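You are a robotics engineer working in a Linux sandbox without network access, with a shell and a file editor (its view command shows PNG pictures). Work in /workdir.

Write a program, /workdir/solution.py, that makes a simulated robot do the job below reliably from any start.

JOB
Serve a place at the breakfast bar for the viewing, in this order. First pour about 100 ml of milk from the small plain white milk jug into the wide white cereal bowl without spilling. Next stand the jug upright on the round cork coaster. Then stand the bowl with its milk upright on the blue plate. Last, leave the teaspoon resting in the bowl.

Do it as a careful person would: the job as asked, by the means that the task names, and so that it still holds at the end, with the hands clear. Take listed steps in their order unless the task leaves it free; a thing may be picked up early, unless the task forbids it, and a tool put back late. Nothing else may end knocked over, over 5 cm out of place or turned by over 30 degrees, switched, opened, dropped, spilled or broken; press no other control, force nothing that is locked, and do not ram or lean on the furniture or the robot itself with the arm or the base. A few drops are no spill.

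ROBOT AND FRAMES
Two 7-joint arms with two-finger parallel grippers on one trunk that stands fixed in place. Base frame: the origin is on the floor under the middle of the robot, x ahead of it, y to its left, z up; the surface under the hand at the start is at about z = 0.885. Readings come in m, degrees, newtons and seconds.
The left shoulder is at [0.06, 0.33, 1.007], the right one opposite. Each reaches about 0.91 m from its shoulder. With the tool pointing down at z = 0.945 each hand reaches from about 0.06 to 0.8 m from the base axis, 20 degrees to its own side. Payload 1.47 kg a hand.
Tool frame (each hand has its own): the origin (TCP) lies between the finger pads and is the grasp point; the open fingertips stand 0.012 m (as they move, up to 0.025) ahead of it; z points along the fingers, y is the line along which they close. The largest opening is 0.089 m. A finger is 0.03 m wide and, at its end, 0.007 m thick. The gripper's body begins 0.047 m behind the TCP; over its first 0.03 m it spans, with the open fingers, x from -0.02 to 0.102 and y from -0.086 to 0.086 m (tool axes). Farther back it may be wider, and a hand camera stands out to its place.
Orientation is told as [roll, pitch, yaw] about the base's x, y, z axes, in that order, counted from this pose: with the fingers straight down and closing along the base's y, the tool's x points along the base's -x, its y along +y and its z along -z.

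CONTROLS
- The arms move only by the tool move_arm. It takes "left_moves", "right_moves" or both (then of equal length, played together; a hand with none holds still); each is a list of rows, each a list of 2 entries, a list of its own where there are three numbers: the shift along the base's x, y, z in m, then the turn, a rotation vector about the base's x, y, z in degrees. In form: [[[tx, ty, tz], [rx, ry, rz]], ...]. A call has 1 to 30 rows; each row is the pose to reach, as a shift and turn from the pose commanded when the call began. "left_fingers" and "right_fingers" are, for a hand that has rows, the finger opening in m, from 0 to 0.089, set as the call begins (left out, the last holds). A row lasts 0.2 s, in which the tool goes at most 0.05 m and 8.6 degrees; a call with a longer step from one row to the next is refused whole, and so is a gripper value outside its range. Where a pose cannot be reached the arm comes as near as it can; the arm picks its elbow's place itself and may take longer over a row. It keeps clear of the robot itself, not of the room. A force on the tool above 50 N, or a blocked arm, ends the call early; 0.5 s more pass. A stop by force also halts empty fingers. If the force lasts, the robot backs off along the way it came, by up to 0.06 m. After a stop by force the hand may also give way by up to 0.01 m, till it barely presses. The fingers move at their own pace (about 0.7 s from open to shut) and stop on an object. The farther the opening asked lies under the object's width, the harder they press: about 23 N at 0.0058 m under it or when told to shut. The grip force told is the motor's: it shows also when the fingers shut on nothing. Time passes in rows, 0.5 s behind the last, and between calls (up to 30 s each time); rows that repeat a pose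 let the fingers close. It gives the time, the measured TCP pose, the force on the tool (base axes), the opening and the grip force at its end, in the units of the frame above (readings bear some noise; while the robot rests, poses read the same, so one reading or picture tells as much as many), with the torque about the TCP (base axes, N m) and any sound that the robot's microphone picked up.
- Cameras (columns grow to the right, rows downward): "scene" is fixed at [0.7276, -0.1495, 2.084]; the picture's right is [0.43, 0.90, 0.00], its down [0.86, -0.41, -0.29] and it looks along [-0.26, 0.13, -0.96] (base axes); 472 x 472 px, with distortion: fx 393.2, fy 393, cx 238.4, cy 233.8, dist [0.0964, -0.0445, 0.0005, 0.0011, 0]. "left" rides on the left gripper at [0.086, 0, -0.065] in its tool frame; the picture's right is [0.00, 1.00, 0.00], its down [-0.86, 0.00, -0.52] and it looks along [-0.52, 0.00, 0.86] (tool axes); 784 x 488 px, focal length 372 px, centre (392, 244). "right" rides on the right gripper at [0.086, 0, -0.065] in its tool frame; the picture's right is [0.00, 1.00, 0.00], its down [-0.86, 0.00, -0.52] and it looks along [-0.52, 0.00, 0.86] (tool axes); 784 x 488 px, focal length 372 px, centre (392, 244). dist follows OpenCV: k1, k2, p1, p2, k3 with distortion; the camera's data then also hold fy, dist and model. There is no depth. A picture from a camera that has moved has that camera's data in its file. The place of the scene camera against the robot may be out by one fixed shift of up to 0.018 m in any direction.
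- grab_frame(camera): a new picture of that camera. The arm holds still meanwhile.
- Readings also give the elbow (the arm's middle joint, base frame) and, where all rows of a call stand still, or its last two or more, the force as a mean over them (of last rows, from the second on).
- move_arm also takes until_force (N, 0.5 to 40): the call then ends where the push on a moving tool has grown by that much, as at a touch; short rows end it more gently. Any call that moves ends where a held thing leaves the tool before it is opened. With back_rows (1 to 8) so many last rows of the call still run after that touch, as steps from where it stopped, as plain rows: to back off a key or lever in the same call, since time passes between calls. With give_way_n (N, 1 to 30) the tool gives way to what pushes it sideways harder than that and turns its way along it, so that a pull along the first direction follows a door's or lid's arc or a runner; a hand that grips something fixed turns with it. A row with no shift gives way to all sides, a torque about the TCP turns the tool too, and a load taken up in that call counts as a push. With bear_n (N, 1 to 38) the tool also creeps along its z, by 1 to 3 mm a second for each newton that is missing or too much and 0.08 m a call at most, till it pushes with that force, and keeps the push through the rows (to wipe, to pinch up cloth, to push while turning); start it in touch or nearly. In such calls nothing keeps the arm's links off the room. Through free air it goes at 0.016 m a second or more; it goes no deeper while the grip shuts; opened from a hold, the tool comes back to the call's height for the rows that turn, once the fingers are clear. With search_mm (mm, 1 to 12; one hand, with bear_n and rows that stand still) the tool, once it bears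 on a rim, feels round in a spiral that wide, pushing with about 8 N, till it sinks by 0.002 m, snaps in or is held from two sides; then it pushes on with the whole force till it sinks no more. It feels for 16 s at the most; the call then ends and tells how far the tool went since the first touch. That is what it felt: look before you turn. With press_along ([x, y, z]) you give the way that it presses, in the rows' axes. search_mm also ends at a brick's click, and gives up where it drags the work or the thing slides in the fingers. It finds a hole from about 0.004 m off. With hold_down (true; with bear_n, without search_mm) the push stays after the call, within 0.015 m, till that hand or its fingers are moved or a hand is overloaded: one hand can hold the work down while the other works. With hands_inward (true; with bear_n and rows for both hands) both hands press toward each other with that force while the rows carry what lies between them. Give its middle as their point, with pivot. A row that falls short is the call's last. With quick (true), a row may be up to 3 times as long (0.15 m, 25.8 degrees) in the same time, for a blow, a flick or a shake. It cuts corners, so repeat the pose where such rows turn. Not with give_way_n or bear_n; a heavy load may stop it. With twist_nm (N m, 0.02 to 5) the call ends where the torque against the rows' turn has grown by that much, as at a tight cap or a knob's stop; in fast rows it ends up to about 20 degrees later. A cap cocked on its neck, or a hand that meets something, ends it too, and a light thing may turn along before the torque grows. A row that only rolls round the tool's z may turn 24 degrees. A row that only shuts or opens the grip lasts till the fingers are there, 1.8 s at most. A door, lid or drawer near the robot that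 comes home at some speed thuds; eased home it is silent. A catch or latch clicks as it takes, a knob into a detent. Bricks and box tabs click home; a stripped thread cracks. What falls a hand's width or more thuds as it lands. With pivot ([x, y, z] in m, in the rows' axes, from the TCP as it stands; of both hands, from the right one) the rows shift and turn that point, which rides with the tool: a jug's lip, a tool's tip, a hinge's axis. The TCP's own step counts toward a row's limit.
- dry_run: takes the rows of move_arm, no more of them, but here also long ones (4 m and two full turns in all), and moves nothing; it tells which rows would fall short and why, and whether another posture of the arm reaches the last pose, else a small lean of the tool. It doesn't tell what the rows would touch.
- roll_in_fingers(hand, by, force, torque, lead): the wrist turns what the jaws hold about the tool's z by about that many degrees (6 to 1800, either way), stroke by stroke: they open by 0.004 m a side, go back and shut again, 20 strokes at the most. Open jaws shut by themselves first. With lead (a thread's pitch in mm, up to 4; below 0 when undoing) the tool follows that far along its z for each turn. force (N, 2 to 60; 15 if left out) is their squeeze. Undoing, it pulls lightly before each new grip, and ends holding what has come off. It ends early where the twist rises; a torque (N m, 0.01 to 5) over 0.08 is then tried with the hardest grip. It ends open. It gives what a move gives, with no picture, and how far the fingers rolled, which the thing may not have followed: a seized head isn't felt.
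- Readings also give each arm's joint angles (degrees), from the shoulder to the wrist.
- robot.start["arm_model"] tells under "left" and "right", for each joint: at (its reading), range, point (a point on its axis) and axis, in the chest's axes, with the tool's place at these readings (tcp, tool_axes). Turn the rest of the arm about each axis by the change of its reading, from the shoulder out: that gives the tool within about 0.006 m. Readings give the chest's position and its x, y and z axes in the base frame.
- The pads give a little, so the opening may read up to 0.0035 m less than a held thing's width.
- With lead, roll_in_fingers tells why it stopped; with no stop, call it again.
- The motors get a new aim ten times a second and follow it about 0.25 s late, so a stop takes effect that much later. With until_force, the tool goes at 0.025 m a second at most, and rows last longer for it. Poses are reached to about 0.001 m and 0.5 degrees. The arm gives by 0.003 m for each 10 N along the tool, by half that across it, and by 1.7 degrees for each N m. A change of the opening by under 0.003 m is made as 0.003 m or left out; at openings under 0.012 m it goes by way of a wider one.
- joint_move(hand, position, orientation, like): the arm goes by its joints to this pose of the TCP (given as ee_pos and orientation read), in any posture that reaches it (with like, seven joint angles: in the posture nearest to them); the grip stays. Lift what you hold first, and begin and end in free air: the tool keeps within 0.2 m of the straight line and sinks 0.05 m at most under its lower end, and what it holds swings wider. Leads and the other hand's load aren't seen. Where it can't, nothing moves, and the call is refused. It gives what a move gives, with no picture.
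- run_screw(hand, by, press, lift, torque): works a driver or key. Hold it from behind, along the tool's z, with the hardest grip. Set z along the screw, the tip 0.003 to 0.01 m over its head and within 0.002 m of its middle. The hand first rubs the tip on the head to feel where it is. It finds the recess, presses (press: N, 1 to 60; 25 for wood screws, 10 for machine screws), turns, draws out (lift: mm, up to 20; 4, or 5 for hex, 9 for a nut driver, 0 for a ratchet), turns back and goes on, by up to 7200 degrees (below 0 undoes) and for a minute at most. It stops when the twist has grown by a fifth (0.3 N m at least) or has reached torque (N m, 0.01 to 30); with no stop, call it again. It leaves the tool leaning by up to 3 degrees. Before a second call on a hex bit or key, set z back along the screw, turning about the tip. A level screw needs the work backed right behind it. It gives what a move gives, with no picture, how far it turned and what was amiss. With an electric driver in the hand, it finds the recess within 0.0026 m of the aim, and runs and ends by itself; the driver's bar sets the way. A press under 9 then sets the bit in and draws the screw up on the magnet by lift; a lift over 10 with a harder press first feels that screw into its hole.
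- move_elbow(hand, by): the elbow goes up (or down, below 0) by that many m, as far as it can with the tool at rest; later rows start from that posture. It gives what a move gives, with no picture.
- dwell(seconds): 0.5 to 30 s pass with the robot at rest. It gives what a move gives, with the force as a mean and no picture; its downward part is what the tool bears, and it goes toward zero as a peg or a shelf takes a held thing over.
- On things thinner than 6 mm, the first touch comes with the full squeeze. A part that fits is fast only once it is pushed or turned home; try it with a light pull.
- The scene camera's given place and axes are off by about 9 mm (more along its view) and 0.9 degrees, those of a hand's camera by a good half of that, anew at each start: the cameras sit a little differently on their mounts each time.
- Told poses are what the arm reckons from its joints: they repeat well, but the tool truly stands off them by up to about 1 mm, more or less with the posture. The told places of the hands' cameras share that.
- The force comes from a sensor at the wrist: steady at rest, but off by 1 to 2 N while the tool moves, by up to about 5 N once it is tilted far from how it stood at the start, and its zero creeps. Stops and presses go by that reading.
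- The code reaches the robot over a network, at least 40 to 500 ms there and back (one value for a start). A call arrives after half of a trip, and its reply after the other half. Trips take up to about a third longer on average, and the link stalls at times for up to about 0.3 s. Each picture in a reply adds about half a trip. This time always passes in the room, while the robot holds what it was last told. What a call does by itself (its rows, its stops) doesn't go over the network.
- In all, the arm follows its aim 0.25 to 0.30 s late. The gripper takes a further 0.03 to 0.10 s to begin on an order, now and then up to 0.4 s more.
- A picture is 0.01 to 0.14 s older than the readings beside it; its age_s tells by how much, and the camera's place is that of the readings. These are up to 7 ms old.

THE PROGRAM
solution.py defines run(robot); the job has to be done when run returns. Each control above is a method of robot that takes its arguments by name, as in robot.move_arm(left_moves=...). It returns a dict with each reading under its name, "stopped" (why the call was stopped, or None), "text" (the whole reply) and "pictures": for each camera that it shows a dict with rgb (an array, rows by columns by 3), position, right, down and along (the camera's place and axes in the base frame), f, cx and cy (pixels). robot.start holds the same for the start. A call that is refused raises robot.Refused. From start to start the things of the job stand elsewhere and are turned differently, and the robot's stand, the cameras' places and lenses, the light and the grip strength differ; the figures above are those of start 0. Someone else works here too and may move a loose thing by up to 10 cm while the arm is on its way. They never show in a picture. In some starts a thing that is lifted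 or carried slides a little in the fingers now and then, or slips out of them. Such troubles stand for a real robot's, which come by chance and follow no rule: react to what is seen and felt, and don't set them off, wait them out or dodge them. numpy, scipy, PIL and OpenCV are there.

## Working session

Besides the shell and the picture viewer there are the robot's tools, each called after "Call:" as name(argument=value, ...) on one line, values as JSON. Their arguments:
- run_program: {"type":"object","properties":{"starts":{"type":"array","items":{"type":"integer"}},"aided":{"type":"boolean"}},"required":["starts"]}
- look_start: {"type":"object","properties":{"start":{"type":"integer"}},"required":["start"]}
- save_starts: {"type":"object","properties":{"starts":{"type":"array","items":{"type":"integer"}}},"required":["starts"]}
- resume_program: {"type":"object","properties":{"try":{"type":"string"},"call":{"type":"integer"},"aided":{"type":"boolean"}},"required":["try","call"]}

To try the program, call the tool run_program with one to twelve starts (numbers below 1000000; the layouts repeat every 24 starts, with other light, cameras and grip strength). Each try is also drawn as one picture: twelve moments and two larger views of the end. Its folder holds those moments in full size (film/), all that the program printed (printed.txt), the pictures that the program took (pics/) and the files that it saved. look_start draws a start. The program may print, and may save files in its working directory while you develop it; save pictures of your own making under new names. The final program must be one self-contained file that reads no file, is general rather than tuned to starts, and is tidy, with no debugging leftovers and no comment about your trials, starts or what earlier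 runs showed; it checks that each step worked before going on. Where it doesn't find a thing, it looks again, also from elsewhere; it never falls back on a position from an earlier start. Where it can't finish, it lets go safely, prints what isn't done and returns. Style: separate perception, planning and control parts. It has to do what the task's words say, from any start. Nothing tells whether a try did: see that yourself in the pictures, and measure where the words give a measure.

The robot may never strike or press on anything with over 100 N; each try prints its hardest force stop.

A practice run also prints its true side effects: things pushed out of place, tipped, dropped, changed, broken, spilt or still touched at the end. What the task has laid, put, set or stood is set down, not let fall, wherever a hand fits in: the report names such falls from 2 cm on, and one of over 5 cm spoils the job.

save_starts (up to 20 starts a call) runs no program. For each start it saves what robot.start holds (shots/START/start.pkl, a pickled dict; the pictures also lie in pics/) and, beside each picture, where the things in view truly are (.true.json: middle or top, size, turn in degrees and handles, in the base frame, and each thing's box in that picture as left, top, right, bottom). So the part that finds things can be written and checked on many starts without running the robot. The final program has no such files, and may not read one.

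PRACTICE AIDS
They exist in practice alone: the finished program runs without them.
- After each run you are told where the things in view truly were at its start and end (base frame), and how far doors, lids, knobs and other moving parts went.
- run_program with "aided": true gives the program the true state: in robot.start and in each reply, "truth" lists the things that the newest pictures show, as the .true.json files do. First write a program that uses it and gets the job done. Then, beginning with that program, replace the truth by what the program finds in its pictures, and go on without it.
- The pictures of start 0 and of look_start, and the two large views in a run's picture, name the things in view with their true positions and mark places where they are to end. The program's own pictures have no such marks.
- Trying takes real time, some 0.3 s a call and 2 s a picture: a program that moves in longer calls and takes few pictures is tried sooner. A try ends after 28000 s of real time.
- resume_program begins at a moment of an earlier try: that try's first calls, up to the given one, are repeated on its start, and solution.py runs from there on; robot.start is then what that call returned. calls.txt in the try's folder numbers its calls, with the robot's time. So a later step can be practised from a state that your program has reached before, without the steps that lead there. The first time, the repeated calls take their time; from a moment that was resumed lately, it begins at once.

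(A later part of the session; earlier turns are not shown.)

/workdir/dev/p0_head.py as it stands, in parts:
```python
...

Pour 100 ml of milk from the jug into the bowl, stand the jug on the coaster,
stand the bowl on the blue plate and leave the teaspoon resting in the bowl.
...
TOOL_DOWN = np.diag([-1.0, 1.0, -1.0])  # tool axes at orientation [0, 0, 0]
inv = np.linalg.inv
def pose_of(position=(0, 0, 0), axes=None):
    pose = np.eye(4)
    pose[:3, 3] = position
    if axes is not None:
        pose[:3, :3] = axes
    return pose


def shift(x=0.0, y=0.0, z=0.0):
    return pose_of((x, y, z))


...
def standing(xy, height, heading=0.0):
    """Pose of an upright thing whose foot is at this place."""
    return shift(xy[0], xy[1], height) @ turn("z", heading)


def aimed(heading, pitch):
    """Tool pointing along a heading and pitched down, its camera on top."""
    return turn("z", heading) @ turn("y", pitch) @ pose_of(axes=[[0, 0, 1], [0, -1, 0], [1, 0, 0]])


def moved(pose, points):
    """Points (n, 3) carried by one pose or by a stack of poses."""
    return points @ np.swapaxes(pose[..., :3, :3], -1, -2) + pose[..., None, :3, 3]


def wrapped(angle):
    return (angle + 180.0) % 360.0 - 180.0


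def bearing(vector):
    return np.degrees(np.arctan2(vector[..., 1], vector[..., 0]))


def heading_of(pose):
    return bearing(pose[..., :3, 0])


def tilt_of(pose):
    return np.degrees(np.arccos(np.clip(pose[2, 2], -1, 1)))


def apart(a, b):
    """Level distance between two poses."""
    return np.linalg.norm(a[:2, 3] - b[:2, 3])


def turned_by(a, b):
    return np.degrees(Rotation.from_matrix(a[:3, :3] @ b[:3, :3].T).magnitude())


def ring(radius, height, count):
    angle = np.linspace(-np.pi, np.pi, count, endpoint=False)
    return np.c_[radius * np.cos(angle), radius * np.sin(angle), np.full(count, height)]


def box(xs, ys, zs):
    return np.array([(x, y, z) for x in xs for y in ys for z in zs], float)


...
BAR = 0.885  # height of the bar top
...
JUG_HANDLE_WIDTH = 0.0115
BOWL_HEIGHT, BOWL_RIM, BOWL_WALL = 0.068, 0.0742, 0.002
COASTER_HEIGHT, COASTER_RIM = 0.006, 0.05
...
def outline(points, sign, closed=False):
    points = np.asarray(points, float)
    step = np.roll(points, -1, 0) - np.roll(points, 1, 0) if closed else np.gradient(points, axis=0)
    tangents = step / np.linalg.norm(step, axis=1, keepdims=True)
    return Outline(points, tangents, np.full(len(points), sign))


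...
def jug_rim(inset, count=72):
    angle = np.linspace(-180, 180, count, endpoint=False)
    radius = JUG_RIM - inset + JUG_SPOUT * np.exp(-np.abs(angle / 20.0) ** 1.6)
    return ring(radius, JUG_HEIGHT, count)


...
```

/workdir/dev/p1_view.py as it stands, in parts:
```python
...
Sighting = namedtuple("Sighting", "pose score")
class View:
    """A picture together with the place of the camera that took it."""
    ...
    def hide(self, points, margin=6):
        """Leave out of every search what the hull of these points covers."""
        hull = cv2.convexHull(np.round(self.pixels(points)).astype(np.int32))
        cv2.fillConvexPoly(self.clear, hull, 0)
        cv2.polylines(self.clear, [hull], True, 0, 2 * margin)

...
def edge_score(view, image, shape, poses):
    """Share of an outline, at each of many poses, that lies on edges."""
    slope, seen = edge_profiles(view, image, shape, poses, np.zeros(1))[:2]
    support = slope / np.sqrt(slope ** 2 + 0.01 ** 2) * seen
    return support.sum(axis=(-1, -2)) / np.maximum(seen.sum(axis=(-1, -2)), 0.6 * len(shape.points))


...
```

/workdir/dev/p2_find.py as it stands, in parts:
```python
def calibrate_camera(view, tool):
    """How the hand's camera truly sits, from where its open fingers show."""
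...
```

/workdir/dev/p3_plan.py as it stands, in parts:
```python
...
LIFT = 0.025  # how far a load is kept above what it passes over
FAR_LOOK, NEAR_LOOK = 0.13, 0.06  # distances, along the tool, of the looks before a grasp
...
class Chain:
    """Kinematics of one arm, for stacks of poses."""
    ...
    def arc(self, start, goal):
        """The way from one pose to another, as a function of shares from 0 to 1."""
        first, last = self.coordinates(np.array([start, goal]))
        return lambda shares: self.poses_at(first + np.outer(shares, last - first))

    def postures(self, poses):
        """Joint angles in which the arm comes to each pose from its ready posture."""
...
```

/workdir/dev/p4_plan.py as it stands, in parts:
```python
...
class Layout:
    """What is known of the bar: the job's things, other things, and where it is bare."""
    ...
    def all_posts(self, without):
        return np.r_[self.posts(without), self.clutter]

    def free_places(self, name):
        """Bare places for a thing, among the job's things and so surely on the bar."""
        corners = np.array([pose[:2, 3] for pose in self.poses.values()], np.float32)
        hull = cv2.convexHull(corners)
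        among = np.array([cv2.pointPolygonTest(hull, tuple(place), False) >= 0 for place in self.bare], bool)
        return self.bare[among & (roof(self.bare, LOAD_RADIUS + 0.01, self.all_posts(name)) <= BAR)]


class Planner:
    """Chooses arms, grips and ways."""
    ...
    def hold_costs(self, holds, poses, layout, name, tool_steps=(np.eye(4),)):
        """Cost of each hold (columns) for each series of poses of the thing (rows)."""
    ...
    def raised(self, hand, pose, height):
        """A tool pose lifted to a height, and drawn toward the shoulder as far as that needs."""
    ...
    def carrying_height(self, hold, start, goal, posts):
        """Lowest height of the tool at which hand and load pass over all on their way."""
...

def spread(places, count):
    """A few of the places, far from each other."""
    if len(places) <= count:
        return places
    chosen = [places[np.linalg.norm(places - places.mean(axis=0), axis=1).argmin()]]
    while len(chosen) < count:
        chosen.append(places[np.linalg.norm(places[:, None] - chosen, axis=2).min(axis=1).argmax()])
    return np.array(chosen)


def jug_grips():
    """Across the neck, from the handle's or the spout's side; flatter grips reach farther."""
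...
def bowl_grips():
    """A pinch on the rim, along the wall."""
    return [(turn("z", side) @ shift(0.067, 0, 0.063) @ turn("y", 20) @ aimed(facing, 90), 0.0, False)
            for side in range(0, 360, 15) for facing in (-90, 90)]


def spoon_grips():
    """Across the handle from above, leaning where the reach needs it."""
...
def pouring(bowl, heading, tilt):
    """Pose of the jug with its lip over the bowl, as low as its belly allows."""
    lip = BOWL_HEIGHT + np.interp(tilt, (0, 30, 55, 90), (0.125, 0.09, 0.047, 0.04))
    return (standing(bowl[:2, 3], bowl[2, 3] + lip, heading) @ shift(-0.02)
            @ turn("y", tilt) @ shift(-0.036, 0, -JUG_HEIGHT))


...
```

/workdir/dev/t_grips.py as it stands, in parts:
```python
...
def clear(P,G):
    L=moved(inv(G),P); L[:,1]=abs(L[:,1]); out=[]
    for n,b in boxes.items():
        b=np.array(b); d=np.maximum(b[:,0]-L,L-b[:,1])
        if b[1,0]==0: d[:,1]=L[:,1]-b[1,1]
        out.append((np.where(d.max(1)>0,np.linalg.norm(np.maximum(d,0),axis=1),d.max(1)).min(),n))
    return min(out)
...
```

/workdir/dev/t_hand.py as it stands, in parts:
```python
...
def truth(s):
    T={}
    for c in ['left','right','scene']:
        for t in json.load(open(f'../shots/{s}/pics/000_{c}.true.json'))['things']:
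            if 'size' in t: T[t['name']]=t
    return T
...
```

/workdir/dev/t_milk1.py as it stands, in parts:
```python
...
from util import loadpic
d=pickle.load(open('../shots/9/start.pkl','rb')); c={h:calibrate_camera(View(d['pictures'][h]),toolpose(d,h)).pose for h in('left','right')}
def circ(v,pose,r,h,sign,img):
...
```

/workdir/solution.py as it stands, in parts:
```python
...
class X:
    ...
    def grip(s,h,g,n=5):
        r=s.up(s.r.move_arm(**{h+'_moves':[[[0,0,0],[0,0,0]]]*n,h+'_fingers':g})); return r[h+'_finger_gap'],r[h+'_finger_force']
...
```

```bash
cd /workdir/dev; df -h /workdir | tail -1; cat > p5_control.py <<'E'


# =============================================================================
# Control
# =============================================================================

OPEN = 0.089  # widest opening of the fingers
LOFT = 1.14  # height from which an empty hand swings freely
ROW_TIME, MOST_ROWS = 0.2, 30


class Setback(Exception):
    """Something went wrong that another attempt may mend."""


class OutOfSight(Setback):
    """A thing isn't near where it was last seen."""


class OutOfReach(Setback):
    """An arm can't take a pose."""

    def __init__(self, hand, pose):
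        super().__init__(f"the {hand} arm can't reach {np.round(pose[:3, 3], 2)}")
        self.hand, self.pose = hand, pose


def eased(count):
    """Shares of a way, row by row, that start and end gently."""
    return (1 - np.cos(np.linspace(0, np.pi, count + 1)[1:])) / 2


class Arm:
    """One arm with its gripper and its camera."""

    def __init__(self, robot, hand):
        self.robot, self.hand = robot, hand
        self.chain = Chain(robot.start, hand)
        self.reading = robot.start
        self.mount = Sighting(np.eye(4), 0.0)  # how the camera sits, and how surely that is known

    def read(self, name):
        return self.reading[f"{self.hand}_{name}"]

    @property
    def pose(self):
        rotation = Rotation.from_euler("xyz", self.read("orientation"), degrees=True)
        return pose_of(self.read("ee_pos"), rotation.as_matrix() @ TOOL_DOWN)

    @property
    def gap(self):
        return self.read("finger_gap")

    def rows(self, poses):
        now = self.pose
        turns = Rotation.from_matrix(poses[:, :3, :3] @ now[:3, :3].T).as_rotvec(degrees=True)
        return {f"{self.hand}_moves": np.stack([poses[:, :3, 3] - now[:3, 3], turns], 1).tolist()}

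    def check_reach(self, poses):
        if "fall short" in self.robot.dry_run(**self.rows(poses))["text"]:
            raise OutOfReach(self.hand, poses[-1])

    def follow(self, poses, until_force=None):
        """Run through poses, one a row; tells whether the force asked for ended that early."""
        options = {"until_force": until_force} if until_force else {}
        self.reading = self.robot.move_arm(**self.rows(poses), **options)
        stopped = self.reading["stopped"]
        if stopped and "as much as was asked" in stopped:
            return True
        if stopped:
            raise Setback(stopped)
        if np.linalg.norm(self.pose[:3, 3] - poses[-1, :3, 3]) > 0.008 or turned_by(self.pose, poses[-1]) > 4:
            raise OutOfReach(self.hand, poses[-1])
        return False

    def glide(self, goal, speed=0.18, spin=35.0, until_force=None):
        """Go smoothly to a pose; speed and spin are the peak rates a second."""
        way = self.chain.arc(self.pose, goal)
        marks = way(np.linspace(0, 1, 13))
        length = np.linalg.norm(np.diff(marks[:, :3, 3], axis=0), axis=1).max() * 12
        angle = max(turned_by(a, b) for a, b in zip(marks, marks[1:])) * 12
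        rows = max(3, np.pi / 2 * max(length / speed, angle / spin) / ROW_TIME)
        legs = int(np.ceil(rows / MOST_ROWS))
        if length > 0.1 or angle > 15:
            self.check_reach(marks[1:])
        shares = eased(int(np.ceil(rows / legs)))
        return any(self.follow(way((leg + shares) / legs), until_force) for leg in range(legs))

    def swing(self, goal):
        """Go by the joints to a pose in free air, and there take the arm's natural posture."""
        like = np.degrees(self.chain.postures(goal[None])[0][0])
        orientation = Rotation.from_matrix(goal[:3, :3] @ TOOL_DOWN).as_euler("xyz", degrees=True)
        try:
            self.reading = self.robot.joint_move(hand=self.hand, position=goal[:3, 3].tolist(),
                                                 orientation=orientation.tolist(), like=like.tolist())
        except self.robot.Refused:
            self.glide(goal)
        else:
            if self.reading["stopped"]:
                raise Setback(self.reading["stopped"])

    def fingers(self, opening):
        if abs(opening - self.gap) > 0.002:
            self.reading = self.robot.move_arm(**{f"{self.hand}_moves": [[[0, 0, 0], [0, 0, 0]]] * 5,
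                                                  f"{self.hand}_fingers": opening})

    def weight(self):
        """What the tool bears now, against a zero that creeps."""
        self.reading = self.robot.dwell(seconds=0.6)
        return -self.read("mean force")[2]

    def view(self):
        """A new view from the hand, the fingers left out of it."""
        picture = self.robot.grab_frame(camera=self.hand)["pictures"][self.hand]
        if self.gap > OPEN - 0.001:
            self.mount = max(self.mount, calibrate_camera(View(picture), self.pose), key=lambda s: s.score)
        view = View(picture, self.mount.pose)
        for finger in finger_hulls(self.gap):
            view.hide(moved(self.pose, finger))
        return view
E
cat > p6_job.py <<'E'


# =============================================================================
# The job
# =============================================================================

MILK = 100.0  # ml to pour
LOOKING_TILT = 20.0  # tilt of the jug at which the bowl shows past it
SEARCH = 0.14  # how far from its last place a thing is looked for
ATTEMPTS = 6

# How a thing is handled: its grips, the opening to come and go with, and the
# least and the greatest gap of the fingers on it.
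Kind = namedtuple("Kind", "name grips opening gaps")
JUG = Kind("jug", jug_grips(), OPEN, (0.054, 0.074))
BOWL = Kind("bowl", bowl_grips(), 0.04, (0.003, 0.022))
SPOON = Kind("spoon", spoon_grips(), 0.03, (0.002, 0.014))


class Server:
    """Does the job step by step, with a look before and after each."""

    def __init__(self, robot):
        self.robot = robot
        self.arms = {hand: Arm(robot, hand) for hand in ("left", "right")}
        self.planner = Planner({hand: arm.chain for hand, arm in self.arms.items()})
        self.layout = None
        self.parked = set()
        self.load, self.hold = None, None  # the kind of thing in a hand, and how it is held
        self.room = JUG_HOLDS[0]  # the most milk that can still be in the jug
        self.poured = 0.0

    @property
    def holder(self):
        return self.arms[self.hold.hand]

    # --- Moving an empty hand ---

    def rise(self, arm):
        if arm.pose[2, 3] < LOFT - 0.01:
            arm.glide(self.planner.raised(arm.hand, arm.pose, LOFT), speed=0.22)

    def park(self, arm):
        if arm.hand not in self.parked:
            self.rise(arm)
            arm.swing(parking_pose(arm.chain))
            self.parked.add(arm.hand)

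    def travel(self, arm, goal):
        """Bring an empty, open hand to a pose from above, the other arm out of its way."""
        for other in self.arms.values():
            if other is not arm:
                self.park(other)
        self.parked.discard(arm.hand)
        self.rise(arm)
        arm.fingers(OPEN)
        if goal[2, 3] < LOFT:
            arm.swing(self.planner.raised(arm.hand, goal, LOFT))
            arm.glide(goal, speed=0.22)
        else:
            arm.swing(goal)

    # --- Looking ---

    def survey(self):
        """Find the job's things and whatever else is on the bar; from more places while one is missing."""
        views, found = [], {}
        for side_step in (0.0, 0.15, -0.15):
            for arm in self.arms.values():
                for pose in survey_poses(arm.chain, side_step):
                    self.travel(arm, pose)
                    views.append(arm.view())
            found = find_all(views)
            if len(found) < len(FINDERS):
                self.park(self.arms["right"])
                scene = View(self.robot.grab_frame(camera="scene")["pictures"]["scene"])
                found = {**find_all([scene]), **found}
            if len(found) == len(FINDERS):
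                self.layout = Layout(found, *map_bar(views, found))
                return
        raise OutOfSight("can't find the " + " and the ".join(set(FINDERS) - set(found)))

    def look(self, arm):
        """A view from a hand; what the hand holds is measured in it and then left out."""
        view = arm.view()
        if self.load:
            self.feel_load()
            self.hold = self.hold._replace(grip=refit_grip(view, self.load.name, arm.pose, self.hold.grip))
            view.hide(moved(arm.pose @ inv(self.hold.grip), HULLS[self.load.name]))
        return view

    def spot(self, view, name):
        """Note where a view shows a thing near its last place; tells whether it does."""
        last = self.layout.poses[name]
        sighting = FINDERS[name](view, last[:2, 3], SEARCH, last[2, 3])
        if sighting:
            self.layout.poses[name] = sighting.pose
        return sighting is not None

    def locate(self, arm, name):
        """Find a thing from where the hand is, or else from higher up; tells whether it had stayed."""
        last = self.layout.poses[name]
        if self.spot(self.look(arm), name):
            return is_near(self.layout.poses[name], last)
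        arm.glide(self.planner.raised(arm.hand, arm.pose, arm.pose[2, 3] + 0.1))
        if self.spot(self.look(arm), name):
            return False
        raise OutOfSight(f"the {name} isn't where it was")

    # --- Taking, carrying and setting down ---

    def feel_load(self):
        low, high = self.load.gaps
        if not low < self.holder.gap < high:
            raise Setback(f"the {self.load.name} isn't in the fingers")

    def pick(self, kind, hold):
        """Take a thing up; False if it stands otherwise than the hold was chosen for."""
        arm, poses = self.arms[hold.hand], self.layout.poses
        self.travel(arm, poses[kind.name] @ hold.grip @ shift(z=-FAR_LOOK))
        if not self.locate(arm, kind.name):
            return False
        arm.glide(poses[kind.name] @ hold.grip @ shift(z=-NEAR_LOOK))
        if not self.locate(arm, kind.name):
            return False
        arm.fingers(kind.opening)
        grasp = poses[kind.name] @ hold.grip
        arm.glide(grasp @ shift(z=-NEAR_LOOK + 0.01))
        if kind is SPOON:
            arm.glide(grasp @ shift(z=0.006), until_force=2.5)
            arm.glide(shift(z=0.0025) @ arm.pose)
        elif arm.glide(grasp, until_force=3.5) and apart(arm.pose, grasp) + abs(arm.pose[2, 3] - grasp[2, 3]) > 0.006:
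            arm.glide(grasp @ shift(z=-NEAR_LOOK))
            raise Setback(f"the fingers met something on their way to the {kind.name}")
        arm.fingers(0.0)
        self.load, self.hold = kind, hold._replace(grip=inv(poses[kind.name]) @ arm.pose)
        self.feel_load()
        arm.glide(shift(z=LIFT) @ arm.pose, speed=0.05)
        self.look(arm)
        return True

    def take(self, kind, aim_for):
        """Get a thing into a hand that can do what it is wanted for; gives the poses for that."""
        for _ in range(2 * ATTEMPTS):
            aim = aim_for(self.layout)
            handling = self.planner.handling(kind, self.layout, aim, self.hold)
            if handling is None:
                raise Setback(f"no way to handle the {kind.name}")
            if self.load or self.pick(kind, handling.hold):
                if handling.stopover is None:
                    return aim.goals[handling.goal]
                self.stand_at(handling.stopover)
        raise Setback(f"can't get hold of the {kind.name}")

    def carry(self, goal):
        """Bring the load to a pose, level and no higher than the things on its way need."""
        arm, planner = self.holder, self.planner
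        end = goal @ self.hold.grip
        if apart(arm.pose, end) > 0.03 or turned_by(arm.pose, end) > 20:
            height = planner.carrying_height(self.hold, arm.pose, end, self.layout.all_posts(self.load.name))
            for pose in (planner.raised(arm.hand, arm.pose, height), planner.raised(arm.hand, end, height)):
                if not np.allclose(pose, arm.pose, atol=0.003):
                    arm.glide(pose)
                    self.feel_load()
        if not np.allclose(end, arm.pose, atol=0.001):
            arm.glide(end, speed=0.12)
        self.feel_load()

    def set_down(self, goal, force=3.0):
        """Lower the load from just over a pose until it stands, then let go and draw back."""
        arm = self.holder
        end = goal @ self.hold.grip
        for _ in range(4):
            before = arm.pose
            if not arm.glide(shift(z=-0.015) @ end, until_force=force):
                arm.glide(shift(z=LIFT) @ end)
                raise OutOfSight(f"nothing bears the {self.load.name}")
            if min(arm.pose[2, 3] - end[2, 3], before[2, 3] - arm.pose[2, 3]) < 0.004:
                break
        self.layout.poses[self.load.name] = goal
        self.let_go()

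    def stand_at(self, pose):
        self.carry(shift(z=LIFT) @ pose)
        self.set_down(pose)

    def let_go(self):
        arm, kind = self.holder, self.load
        arm.fingers(kind.opening)
        self.load = self.hold = None
        arm.glide(arm.pose @ shift(z=-NEAR_LOOK), speed=0.1)
        arm.fingers(OPEN)
        arm.glide(self.planner.raised(arm.hand, arm.pose @ shift(z=-0.03), arm.pose[2, 3] + 0.06))

    def put_aside(self):
        """Stand the load on the nearest bare place that its arm reaches."""
        pose = self.planner.resting_place(self.load.name, self.layout, self.hold, self.holder.pose)
        if pose is None:
            raise Setback(f"no place to put the {self.load.name} down")
        self.stand_at(pose)

    # --- The steps ---

    def tip(self, heading, start, end):
        """Tilt the jug about its lip, over the bowl."""
        count = int(np.clip(abs(end - start) / 3.2, 6, MOST_ROWS))
        poses = np.array([pouring(self.layout.poses["bowl"], heading, start + (end - start) * share)
                          for share in eased(count)]) @ self.hold.grip
        if end > start:
            self.holder.check_reach(poses)
        self.holder.follow(poses)

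    def pour(self):
        """Tip the jug a little further each time, and measure the milk in the bowl in between."""
        heading = None
        for _ in range(3 * ATTEMPTS):
            if heading is None:
                upright = self.take(JUG, aim_to_pour)[0]
                self.carry(upright)
                if not self.locate(self.holder, "bowl"):
                    continue
                heading = heading_of(upright)
                self.tip(heading, 0, LOOKING_TILT)
            last, view = self.layout.poses["bowl"], self.look(self.holder)
            if not (self.spot(view, "bowl") and is_near(self.layout.poses["bowl"], last)):
                self.level_load()
                heading = None
                continue
            self.poured = milk_in(view, self.layout.poses["bowl"])
            if self.poured > MILK - 7 or self.room < -10:
                self.tip(heading, LOOKING_TILT, 0)
                if self.poured > MILK - 15:
                    return
                break
            room = self.room - min(MILK - self.poured, 60)
            tilt = np.interp(-room, np.negative(JUG_HOLDS), JUG_TILTS)
            self.tip(heading, LOOKING_TILT, tilt)
            self.room = room
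            self.holder.weight()
            self.robot.dwell(seconds=2.0)
            self.tip(heading, tilt, LOOKING_TILT)
            self.holder.weight()
        raise Setback(f"the bowl holds {self.poured:.0f} ml")

    def stand_on(self, kind, base, aim_for, behind):
        """Stand a thing on the middle of a base, seen from so far behind first."""
        for _ in range(ATTEMPTS):
            goal, above = self.take(kind, aim_for)
            arm, planned = self.holder, self.layout.poses[base]
            self.carry(self.planner.vantage(self.hold, goal, behind))
            if not self.locate(arm, base):
                continue
            seen = self.layout.poses[base]
            goal, above = (shift(*(seen - planned)[:2, 3]) @ pose for pose in (goal, above))
            self.carry(above)
            if self.spot(self.look(arm), base) and not is_near(self.layout.poses[base], seen):
                continue
            self.carry(above)
            self.set_down(goal)
            view = self.look(arm)
            self.spot(view, base)
            if not self.spot(view, kind.name):
                self.locate(arm, kind.name)
            if apart(self.layout.poses[kind.name], self.layout.poses[base]) < 0.024:
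                return
        raise Setback(f"the {kind.name} isn't on the {base}")

    def stand_jug(self):
        self.stand_on(JUG, "coaster", aim_at_coaster, 0.09)

    def stand_bowl(self):
        self.stand_on(BOWL, "plate", aim_at_plate, 0.0)

    def leave_spoon(self):
        for _ in range(ATTEMPTS):
            resting, above = self.take(SPOON, aim_into_bowl)
            arm, planned = self.holder, self.layout.poses["bowl"]
            self.carry(above)
            if not self.locate(arm, "bowl"):
                continue
            resting = shift(*(self.layout.poses["bowl"] - planned)[:2, 3]) @ resting
            arm.glide(shift(z=0.04) @ resting @ self.hold.grip)
            self.feel_load()
            self.set_down(resting, force=1.5)
            view = self.look(arm)
            if self.spot(view, "bowl") and shows_spoon_in(view, self.layout.poses["bowl"]):
                return
            raise OutOfSight("the spoon doesn't show in the bowl")
        raise Setback("the bowl doesn't stay in its place")

    # --- Setbacks ---

    def level_load(self):
        """Turn the load upright where it is."""
        arm = self.holder
        pose = arm.pose @ inv(self.hold.grip)
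        if tilt_of(pose) > 5:
            upright = standing(pose[:2, 3], pose[2, 3] + 0.01, bearing(pose[:3, 1]) - 90)
            arm.glide(upright @ self.hold.grip)

    def recover(self, setback):
        """Come to a state from which a step can begin anew."""
        if isinstance(setback, OutOfReach):
            self.planner.shunned.append((setback.hand, setback.pose))
        if self.load:
            self.holder.weight()
            low, high = self.load.gaps
            if low < self.holder.gap < high:
                self.level_load()
            else:
                self.let_go()
        if isinstance(setback, OutOfSight):
            if self.load:
                self.put_aside()
            self.survey()

    def attempt(self, step):
        """Try a step until it has worked; gives the last setback if it never does."""
        setback = None
        for _ in range(ATTEMPTS):
            try:
                if setback:
                    self.recover(setback)
                if self.layout is None:
                    self.survey()
                step()
                return None
            except (Setback, self.robot.Refused) as error:
                setback = error
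                print(f"Setback: {error}")
        return setback

    def withdraw(self):
        """Put down what is still held, and take both hands clear."""
        if self.load:
            self.level_load()
            self.put_aside()
        for arm in self.arms.values():
            self.park(arm)


def run(robot):
    server = Server(robot)
    steps = [("pour the milk into the bowl", server.pour),
             ("stand the jug on the coaster", server.stand_jug),
             ("stand the bowl on the plate", server.stand_bowl),
             ("leave the spoon in the bowl", server.leave_spoon)]
    while steps and server.attempt(steps[0][1]) is None:
        steps.pop(0)
    if server.attempt(server.withdraw):
        print("Not done: take the hands clear")
    for text, _ in steps:
        print(f"Not done: {text}")
    if not steps:
        print(f"Done, with about {server.poured:.0f} ml of milk in the bowl")
E
python3 - <<'E'
s=open('/workdir/dev/p4_plan.py').read()
s=s.replace('''

def spread(''','''
    def vantage(self, hold, goal, behind):
        """Pose of a load from which the hand's camera sees past it to a goal."""
        back = -(goal @ hold.grip)[:2, 2]
        return shift(*(behind * back / np.linalg.norm(back)), 0.055) @ goal

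    def resting_place(self, name, layout, hold, tool):
        """The easiest pose in which a load can be stood on the bare bar, or None."""
        now = tool @ inv(hold.grip)
        poses = np.array([standing(place, BAR, heading_of(now) + change)
                          for place in spread(layout.free_places(name), 30) for change in (0, 45, -45, 90, -90)])
        if not len(poses):
            return None
        costs = self.hold_costs([hold], poses[:, None], layout, name)[:, 0] + np.linalg.norm(poses - now, axis=(1, 2))
        return poses[costs.argmin()] if np.isfinite(costs.min()) else None


def is_near(pose, other):
    return apart(pose, other) < 0.015 and abs(wrapped(heading_of(pose) - heading_of(other))) < 12


def parking_pose(chain):
    side = np.sign(chain.shoulder[1])
    return shift(*chain.shoulder + (0.02, 0.35 * side, 0.24)) @ aimed(90 * side, 80)


def survey_poses(chain, side_step):
    """Poses from which a hand looks down on the far and on the near part of its half of the bar."""
    side = np.sign(chain.shoulder[1])
    return [shift(0.6, 0.18 * side + side_step / 2, BAR + 0.43) @ aimed(0, 54),
            shift(0.32, 0.3 * side + side_step, BAR + 0.44) @ aimed(0, 69)]


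def spread(''',1)
open('/workdir/dev/p4_plan.py','w').write(s)
s=open('/workdir/dev/p0_head.py').read()
s=s.replace('''BOWL_HEIGHT, BOWL_RIM''','''JUG_TILTS = (20, 30, 40, 50, 60, 70, 75, 80, 90, 95)
JUG_HOLDS = (210, 195, 174, 141, 93, 44, 25, 10, 0, -20)  # ml that stay in it at these tilts
BOWL_LEVELS = (0.008, 0.011, 0.017, 0.023, 0.028, 0.036, 0.05)
BOWL_RADII = (0.029, 0.0345, 0.0415, 0.047, 0.051, 0.0565, 0.064)  # inside, at these levels
BOWL_HEIGHT, BOWL_RIM''',1)
s+='''

# Points whose hull covers a thing.
HULLS = {"jug": np.r_[jug_rim(-0.002, 36), ring(0.036, 0.038, 24), ring(0.027, 0, 24)],
         "bowl": np.r_[ring(0.077, BOWL_HEIGHT, 36), ring(0.068, 0.038, 36), ring(0.045, 0.008, 24)],
         "spoon": box((-0.075, 0.07), (-0.008, 0.008), (0, 0.014))}


def finger_hulls(gap):
    """Points whose hulls cover the two fingers, in the tool frame."""
    tip = np.interp(gap, (0, 0.057, 0.089), (0.025, 0.022, 0.012))
    finger = np.r_[box((-0.016, 0.016), (gap / 2, gap / 2 + 0.009), (tip,)),
                   box((-0.017, 0.017), (gap / 2, gap / 2 + 0.016), (tip - 0.025,)),
                   box((-0.019, 0.019), (gap / 2, gap / 2 + 0.035), (tip - 0.055,))]
    return finger, finger * (1, -1, 1)
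'''
open('/workdir/dev/p0_head.py','w').write(s)
s=open('/workdir/dev/p2_find.py').read()
s+='''

def milk_in(view, bowl):
    """Millilitres in the bowl, from how far up its wall the milk's edge lies."""
    levels = np.arange(0.0115, 0.046, 0.00025)
    radii = np.interp(levels, BOWL_LEVELS, BOWL_RADII)
    near = np.linspace(-0.003, 0.003, 9)
    discs = np.array([shift(z=level) @ np.diag([radius, radius, 1, 1]) for level, radius in zip(levels, radii)])
    cream = cv2.GaussianBlur(view.warmth + 0.3 * view.light, (0, 0), 1.0) * 0.5
    scores = np.max([edge_score(view, cream, outline(ring(1, 0, 90), -1, True), bowl @ shift(*step) @ discs)
                     for step in box(near, near, [0])], axis=0)
    milk_in.last = (scores.max(), radii[scores.argmax()])
    if scores.max() < 0.4:
        return 0.0
    below = np.linspace(BOWL_LEVELS[0], levels[scores.argmax()], 50)
    return 1e6 * np.pi * np.mean(np.interp(below, BOWL_LEVELS, BOWL_RADII) ** 2) * (below[-1] - below[0])


def refit_grip(view, name, tool, grip):
    return grip


def shows_spoon_in(view, bowl):
    return True


def map_bar(views, poses):
    return np.zeros((0, 4)), box(np.arange(.2, 1, .02), np.arange(-.6, .8, .02), [0])[:, :2]


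FINDERS = {"jug": None, "bowl": None, "coaster": None, "plate": None, "spoon": None}


def find_all(views):
    """The best pose that any of the views gives for each of the job's things."""
    found = {}
    for name, find in FINDERS.items():
        sightings = [find(view, (0.6, 0.15), 0.72, BAR) for view in views]
        if any(sightings):
            found[name] = max(filter(None, sightings), key=lambda s: s.score).pose
    return found
'''
open('/workdir/dev/p2_find.py','w').write(s)
E
cat > w_dev.py <<'E'


# ---- development wrapper ----
import pickle as _pk, time as _time
np.set_printoptions(precision=4, suppress=True, linewidth=170)
_NAMES = {"jug": "milk jug", "bowl": "cereal bowl", "coaster": "coaster", "plate": "side plate", "spoon": "teaspoon"}
_S = {"truth": {}, "n": 0, "log": [], "clock": 0, "calls": 0}
_run = run


class _Proxy:
    def __init__(s, r):
        s._r = r; s.start = r.start; s.Refused = r.Refused
    def __getattr__(s, k):
        f = getattr(s._r, k)
        def g(**a):
            _S["calls"] += 1
            try:
                r = f(**a)
            except s.Refused as e:
                print("   REFUSED", k, str(e)[:300]); raise
            _S["clock"] = r.get("clock", _S["clock"])
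            if k == "grab_frame":
                _S["n"] += 1
                _S["truth"] = {t["name"]: t for t in r.get("truth", []) if "size" in t}
            if k == "dry_run" and "fall short" in r["text"]:
                print("   DRY", r["text"][:400])
            if r.get("stopped") and "as much as was asked" not in r["stopped"]:
                print("   STOPPED", r["stopped"][:300])
            for l in r["text"].split("\n"):
                if "sound" in l or "heard" in l: print("   ", _S["clock"], l[:200])
            return r
        return g


def _true_pose(name, t):
    if name == "jug":
        return standing(t["centre"], t["foot_top_z"][0], t["yaw"] + 180) @ shift(0.016)
    return standing(t["centre"], BAR if name in ("plate", "coaster") else t["foot_top_z"][0], t["yaw"] if name == "spoon" else 0)


_vinit = View.__init__
def _v(self, picture, correction=np.eye(4)):
    _vinit(self, picture, correction); self.n = _S["n"]; self.truth = _S["truth"]; self.corr = correction
View.__init__ = _v


def _rec(kind, view, *args, out=None):
    _S["log"].append(dict(kind=kind, n=view.n, corr=view.corr, clear=cv2.imencode(".png", view.clear)[1], args=args, truth=view.truth, out=out))


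def _fmt(p):
    return f"({p[0,3]:.4f},{p[1,3]:.4f},{p[2,3]:.3f}) h{heading_of(p):.0f}"


def _wrap_finder(name, f):
    def g(view, centre, half, foot):
        t = view.truth.get(_NAMES[name]); T = _true_pose(name, t) if t else None
        if USE_TRUTH:
            r = Sighting(T, 1.0) if t and np.abs(T[:2, 3] - centre).max() < half else None
        else:
            r = f(view, centre, half, foot)
        _rec(name, view, np.array(centre), half, foot, out=r and tuple(r))
        if r or half < 0.5:
            print(f"   [{_S['calls']}] pic{view.n} {name}:", f"{_fmt(r.pose)} s{r.score:.2f} d{np.linalg.norm(r.pose[:2,3]-centre)*1000:.0f}" if r else None,
                  f"err {(r.pose-T)[:3,3]*1000} {wrapped(heading_of(r.pose)-heading_of(T)):.0f}" if r and t and not USE_TRUTH else "")
        return r
    return g


for _k in FINDERS:
    FINDERS[_k] = _wrap_finder(_k, FINDERS[_k])

_milk = milk_in
def milk_in(view, bowl):
    v = _milk(view, bowl); _rec("milk", view, bowl, out=v); print(f"   pic{view.n} MILK {v:.1f}", np.array(getattr(_milk, "last", getattr(milk_in, "last", 0)))); return v
_refit = refit_grip
def refit_grip(view, name, tool, grip):
    g = _refit(view, name, tool, grip); _rec("grip", view, name, tool, grip, out=g)
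    d = inv(grip) @ g; t = view.truth.get(_NAMES[name])
    print(f"   pic{view.n} grip {name} change {d[:3,3]*1000} {Rotation.from_matrix(d[:3,:3]).as_rotvec(degrees=True).round(1)} tilt {tilt_of(tool@inv(g)):.0f} z {(tool@inv(g))[2,3]:.3f}", (t["tilt"], t["foot_top_z"]) if t else "")
    return g
_sp = shows_spoon_in
def shows_spoon_in(view, bowl):
    r = _sp(view, bowl); _rec("inbowl", view, bowl, out=r); print(f"   pic{view.n} spoon in bowl", r); return r
_map = map_bar
def map_bar(views, poses):
    r = _map(views, poses); _S["log"].append(dict(kind="map", ns=[v.n for v in views], poses=dict(poses))); print("   map", len(r[0]), len(r[1])); return r

_handling = Planner.handling
def _h(self, kind, layout, aim, held=None):
    p = _handling(self, kind, layout, aim, held)
    if p:
        z = p.hold.grip[:3, 2]
        print(f"[{_S['calls']}] t={_S['clock']:.0f} PLAN {kind.name} {p.hold.hand} pitch {-np.degrees(np.arcsin(z[2])):.0f} skew {bearing(z):.0f}",
              "stop " + _fmt(p.stopover) if p.stopover is not None else "goal " + _fmt(aim.goals[p.goal][0]))
    return p
Planner.handling = _h

_fingers = Arm.fingers
def _f(self, opening):
    if opening == 0: _S["w0"] = self.weight() if WEIGH else 0
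    _fingers(self, opening)
    if opening == 0: print(f"   [{_S['calls']}] shut gap {self.gap:.4f} force {self.read('finger_force')} F {self.read('force')} z {self.pose[2,3]:.4f}")
Arm.fingers = _f
_pick = Server.pick
def _p(self, kind, hold):
    r = _pick(self, kind, hold)
    if r and WEIGH: print(f"   WEIGHT up {kind.name} {self.holder.weight() - _S['w0']:.2f} gap {self.holder.gap}")
    return r
Server.pick = _p
_sd = Server.set_down
def _s(self, goal, force=3.0):
    arm = self.holder; name = self.load.name; w = arm.weight() if WEIGH else 0; _S["end"] = goal @ self.hold.grip; _S["w1"] = w
    _sd(self, goal, force)
Server.set_down = _s
_lg = Server.let_go
def _l(self):
    arm = self.holder; kind = self.load
    if "end" in _S: print(f"   [{_S['calls']}] release {kind.name} dz {(arm.pose[2,3]-_S['end'][2,3])*1000:.1f} gap {arm.gap}")
    if WEIGH and "end" in _S:
        arm.fingers(kind.opening); print(f"   WEIGHT down {kind.name} {_S['w1'] - arm.weight():.2f}")
    _S.pop("end", None); _lg(self)
Server.let_go = _l
_carry = Planner.carrying_height
def _c(self, hold, start, goal, posts):
    h = _carry(self, hold, start, goal, posts); print(f"   carry foot height {h - hold.grip[2,3] - BAR:.3f}"); return h
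Planner.carrying_height = _c


def run(robot):
    t0 = _time.process_time()
    try:
        _run(_Proxy(robot))
    finally:
        _pk.dump(_S["log"], open("log.pkl", "wb"))
        print(f"clock {_S['clock']} calls {_S['calls']} pics {_S['n']} cpu {_time.process_time()-t0:.0f}")
E
cat > build.sh <<'E'
#!/bin/bash
# build.sh truth|dev|weigh|final
cd /workdir/dev
cat p0_head.py p1_view.py p2_find.py p3_plan.py p4_plan.py p5_control.py p6_job.py > core.py
if [ "$1" = final ]; then cp core.py ../solution.py; else
 { cat core.py; echo; echo "USE_TRUTH = $([ $1 = truth ] && echo True || echo False)"; echo "WEIGH = $([ $1 = dev ] && echo False || echo True)"; cat w_dev.py; } > ../solution.py; fi
python3 -c "import sys; sys.dont_write_bytecode=True; sys.path.insert(0,'/workdir'); import solution" && wc -l ../solution.py
E
chmod +x build.sh; ./build.sh truth
```

```text
/dev/vda        252G  1.6G   80G   2% /
1480 ../solution.py
```

Call:
run_program(starts=[48,51], aided=true)

```text
start 48: the program ran to its end; ended at 192 s after 106 calls; force stops 0; side effects: none; picture: runs/008_start48/film.png
truly, at the start (base frame, m): milk jug middle [0.768, -0.226, 0.935], turned -141.0 degrees; cereal bowl middle [0.538, -0.346, 0.919], turned 100.0 degrees; coaster middle [0.861, 0.002, 0.888], turned -7.0 degrees; side plate middle [0.45, 0.065, 0.903], turned -90.0 degrees; teaspoon middle [0.469, 0.489, 0.892], turned 156.0 degrees; dinner plate middle [0.45, 0.065, 0.899], turned -90.0 degrees; round place mat middle [0.45, 0.065, 0.886], turned -90.0 degrees
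truly, at the end (base frame, m): milk jug middle [0.806, -0.144, 0.935], turned 150.0 degrees; cereal bowl middle [0.537, -0.346, 0.919], turned 99.0 degrees; coaster middle [0.861, 0.002, 0.888], turned -7.0 degrees; side plate middle [0.45, 0.065, 0.903], turned -90.0 degrees; teaspoon middle [0.469, 0.489, 0.892], turned 156.0 degrees
85) h0 s1.00 d1 
   pic13 MILK 0.0 [0.1496 0.0351]
Setback: the bowl holds 0 ml
[60] t=121 PLAN jug right pitch 32 skew -0 goal (0.4885,-0.3180,0.978) h-30
   pic14 grip jug change [ 0. -0.  0.] [-0.  0.  0.] tilt 0 z 0.978 (15, [0.959, 1.086])
   [62] pic14 bowl: (0.5370,-0.3460,0.885) h0 s1.00 d0 
   pic15 grip jug change [ 0. -0.  0.] [-0.  0.  0.] tilt 20 z 0.974 (5, [0.961, 1.071])
   [65] pic15 bowl: (0.5370,-0.3460,0.885) h0 s1.00 d0 
   pic15 MILK 0.0 [0.1323 0.0351]
Setback: the bowl holds 0 ml
[67] t=130 PLAN jug right pitch 32 skew -0 goal (0.4885,-0.3180,0.978) h-30
   pic16 grip jug change [ 0. -0.  0.] [-0.  0.  0.] tilt 0 z 0.977 (15, [0.96, 1.085])
   [69] pic16 bowl: (0.5370,-0.3460,0.885) h0 s1.00 d0 
   pic17 grip jug change [ 0. -0.  0.] [-0.  0.  0.] tilt 20 z 0.974 (6, [0.961, 1.072])
   [72] pic17 bowl: (0.5370,-0.3460,0.885) h0 s1.00 d0 
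   pic17 MILK 0.0 [0.1424 0.0351]
Setback: the bowl holds 0 ml
[74] t=140 PLAN jug right pitch 32 skew -0 goal (0.4885,-0.3180,0.978) h-30
   pic18 grip jug change [ 0. -0.  0.] [-0.  0.  0.] tilt 0 z 0.978 (14, [0.961, 1.086])
   [76] pic18 bowl: (0.5370,-0.3460,0.885) h0 s1.00 d0 
   pic19 grip jug change [ 0. -0.  0.] [-0.  0.  0.] tilt 20 z 0.973 (6, [0.96, 1.071])
   [79] pic19 bowl: (0.5370,-0.3460,0.885) h0 s1.00 d0 
   pic19 MILK 0.0 [0.1142 0.0351]
Setback: the bowl holds 0 ml
[81] t=150 PLAN jug right pitch 32 skew -0 goal (0.4885,-0.3180,0.978) h-30
   pic20 grip jug change [ 0. -0.  0.] [-0.  0.  0.] tilt 0 z 0.978 (13, [0.961, 1.085])
   [83] pic20 bowl: (0.5370,-0.3460,0.885) h0 s1.00 d0 
   pic21 grip jug change [ 0. -0.  0.] [-0.  0.  0.] tilt 20 z 0.973 (6, [0.96, 1.072])
   [86] pic21 bowl: (0.5370,-0.3460,0.885) h0 s1.00 d0 
   pic21 MILK 0.0 [0.1265 0.0351]
Setback: the bowl holds 0 ml
[88] t=160 PLAN jug right pitch 32 skew -0 goal (0.4885,-0.3180,0.978) h-30
   pic22 grip jug change [ 0. -0.  0.] [-0.  0.  0.] tilt 0 z 0.979 (13, [0.962, 1.086])
   [90] pic22 bowl: (0.5370,-0.3460,0.885) h0 s1.00 d0 
   pic23 grip jug change [ 0. -0.  0.] [-0.  0.  0.] tilt 20 z 0.973 (6, [0.96, 1.072])
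   [93] pic23 bowl: (0.5370,-0.3460,0.885) h0 s1.00 d0 
   pic23 MILK 0.0 [0.125  0.0351]
Setback: the bowl holds 0 ml
   carry foot height 0.093
   [100] release jug dz 6.6 gap 0.062
   WEIGHT down jug 3.56
Not done: pour the milk into the bowl
Not done: stand the jug on the coaster
Not done: stand the bowl on the plate
Not done: leave the spoon in the bowl
clock 191.8 calls 106 pics 23 cpu 12

start 51: the program ran to its end; ended at 265 s after 178 calls; force stops 0; side effects: none; picture: runs/008_start51/film.png
truly, at the start (base frame, m): milk jug middle [0.838, -0.06, 0.935], turned 72.0 degrees; cereal bowl middle [0.52, -0.26, 0.919], turned 89.0 degrees; coaster middle [0.794, -0.234, 0.888], turned 26.0 degrees; side plate middle [0.45, 0.015, 0.903], turned -90.0 degrees; teaspoon middle [0.317, 0.353, 0.892], turned 80.0 degrees; dinner plate middle [0.45, 0.015, 0.899], turned -90.0 degrees; round place mat middle [0.45, 0.015, 0.886], turned -90.0 degrees
truly, at the end (base frame, m): milk jug middle [0.779, -0.23, 0.941], turned 165.0 degrees; cereal bowl middle [0.448, 0.021, 0.932], turned 119.0 degrees; coaster middle [0.794, -0.234, 0.888], turned 26.0 degrees; side plate middle [0.45, 0.015, 0.903], turned -90.0 degrees; teaspoon middle [0.471, -0.003, 0.946], turned 134.0 degrees
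8] pic16 coaster: (0.7940,-0.2340,0.885) h0 s1.00 d0 
   carry foot height 0.031
   pic17 grip jug change [0. 0. 0.] [-0. -0.  0.] tilt 0 z 0.916 (0, [0.916, 1.017])
   [81] pic17 coaster: (0.7940,-0.2340,0.885) h0 s1.00 d0 
   [84] release jug dz -0.3 gap 0.0616
   WEIGHT down jug 3.01
   [89] pic18 coaster: (0.7940,-0.2340,0.885) h0 s1.00 d0 
   [89] pic18 jug: (0.7945,-0.2341,0.891) h-15 s1.00 d0 
[89] t=141 PLAN bowl right pitch 70 skew 75 goal (0.4500,0.0150,0.898) h30
   [93] pic19 bowl: (0.5200,-0.2600,0.885) h0 s1.00 d0 
   [95] pic20 bowl: (0.5200,-0.2600,0.885) h0 s1.00 d0 
   [100] shut gap 0.0120 force 24.8 F [-0.6, 0.4, -0.2] z 0.9483
   pic21 grip bowl change [-0. -0.  0.] [-0.  0.  0.] tilt 1 z 0.910 (1, [0.912, 0.984])
   WEIGHT up bowl 4.49 gap 0.012
   carry foot height 0.053
   pic22 grip bowl change [-0. -0.  0.] [-0.  0.  0.] tilt 0 z 0.952 (0, [0.955, 1.024])
   [108] pic22 plate: (0.4500,0.0150,0.885) h0 s1.00 d0 
   pic23 grip bowl change [-0. -0.  0.] [-0.  0.  0.] tilt 0 z 0.923 (0, [0.925, 0.995])
   [110] pic23 plate: (0.4500,0.0150,0.885) h0 s1.00 d0 
   [113] release bowl dz -3.0 gap 0.012
   WEIGHT down bowl 4.08
   [119] pic24 plate: (0.4500,0.0150,0.885) h0 s1.00 d0 
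   [119] pic24 bowl: (0.4480,0.0210,0.898) h0 s1.00 d6 
[119] t=183 PLAN spoon left pitch 90 skew 180 goal (0.4736,-0.0046,0.942) h135
   [125] pic25 spoon: (0.3170,0.3530,0.885) h80 s1.00 d0 
   [127] pic26 spoon: (0.3170,0.3530,0.885) h80 s1.00 d0 
   [133] shut gap 0.0000 force 20.4 F [-0.5, 0.0, 0.1] z 0.9148
Setback: the spoon isn't in the fingers
[138] t=213 PLAN spoon left pitch 90 skew 180 goal (0.4736,-0.0046,0.942) h135
   [144] pic27 spoon: (0.3440,0.3030,0.885) h73 s1.00 d57 
[144] t=217 PLAN spoon left pitch 90 skew 180 goal (0.4736,-0.0046,0.942) h135
   [150] pic28 spoon: (0.3440,0.3030,0.885) h73 s1.00 d0 
   [152] pic29 spoon: (0.3440,0.3030,0.885) h73 s1.00 d0 
   [158] shut gap 0.0080 force 24.9 F [-0.5, -0.1, 0.2] z 0.9121
   pic30 grip spoon change [-0. -0.  0.] [-0. -0. -0.] tilt 0 z 0.911 (4, [0.91, 0.926])
   WEIGHT up spoon 0.65 gap 0.008
   carry foot height 0.106
   pic31 grip spoon change [-0. -0.  0.] [-0. -0. -0.] tilt 0 z 1.016 (4, [1.015, 1.031])
   [166] pic31 bowl: (0.4480,0.0210,0.898) h0 s1.00 d0 
   [170] release spoon dz -0.2 gap 0.008
   WEIGHT down spoon 0.41
   [176] pic32 bowl: (0.4480,0.0210,0.898) h0 s1.00 d0 
   pic32 spoon in bowl True
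Done, with about 109 ml of milk in the bowl
clock 265.1 calls 178 pics 32 cpu 19
```

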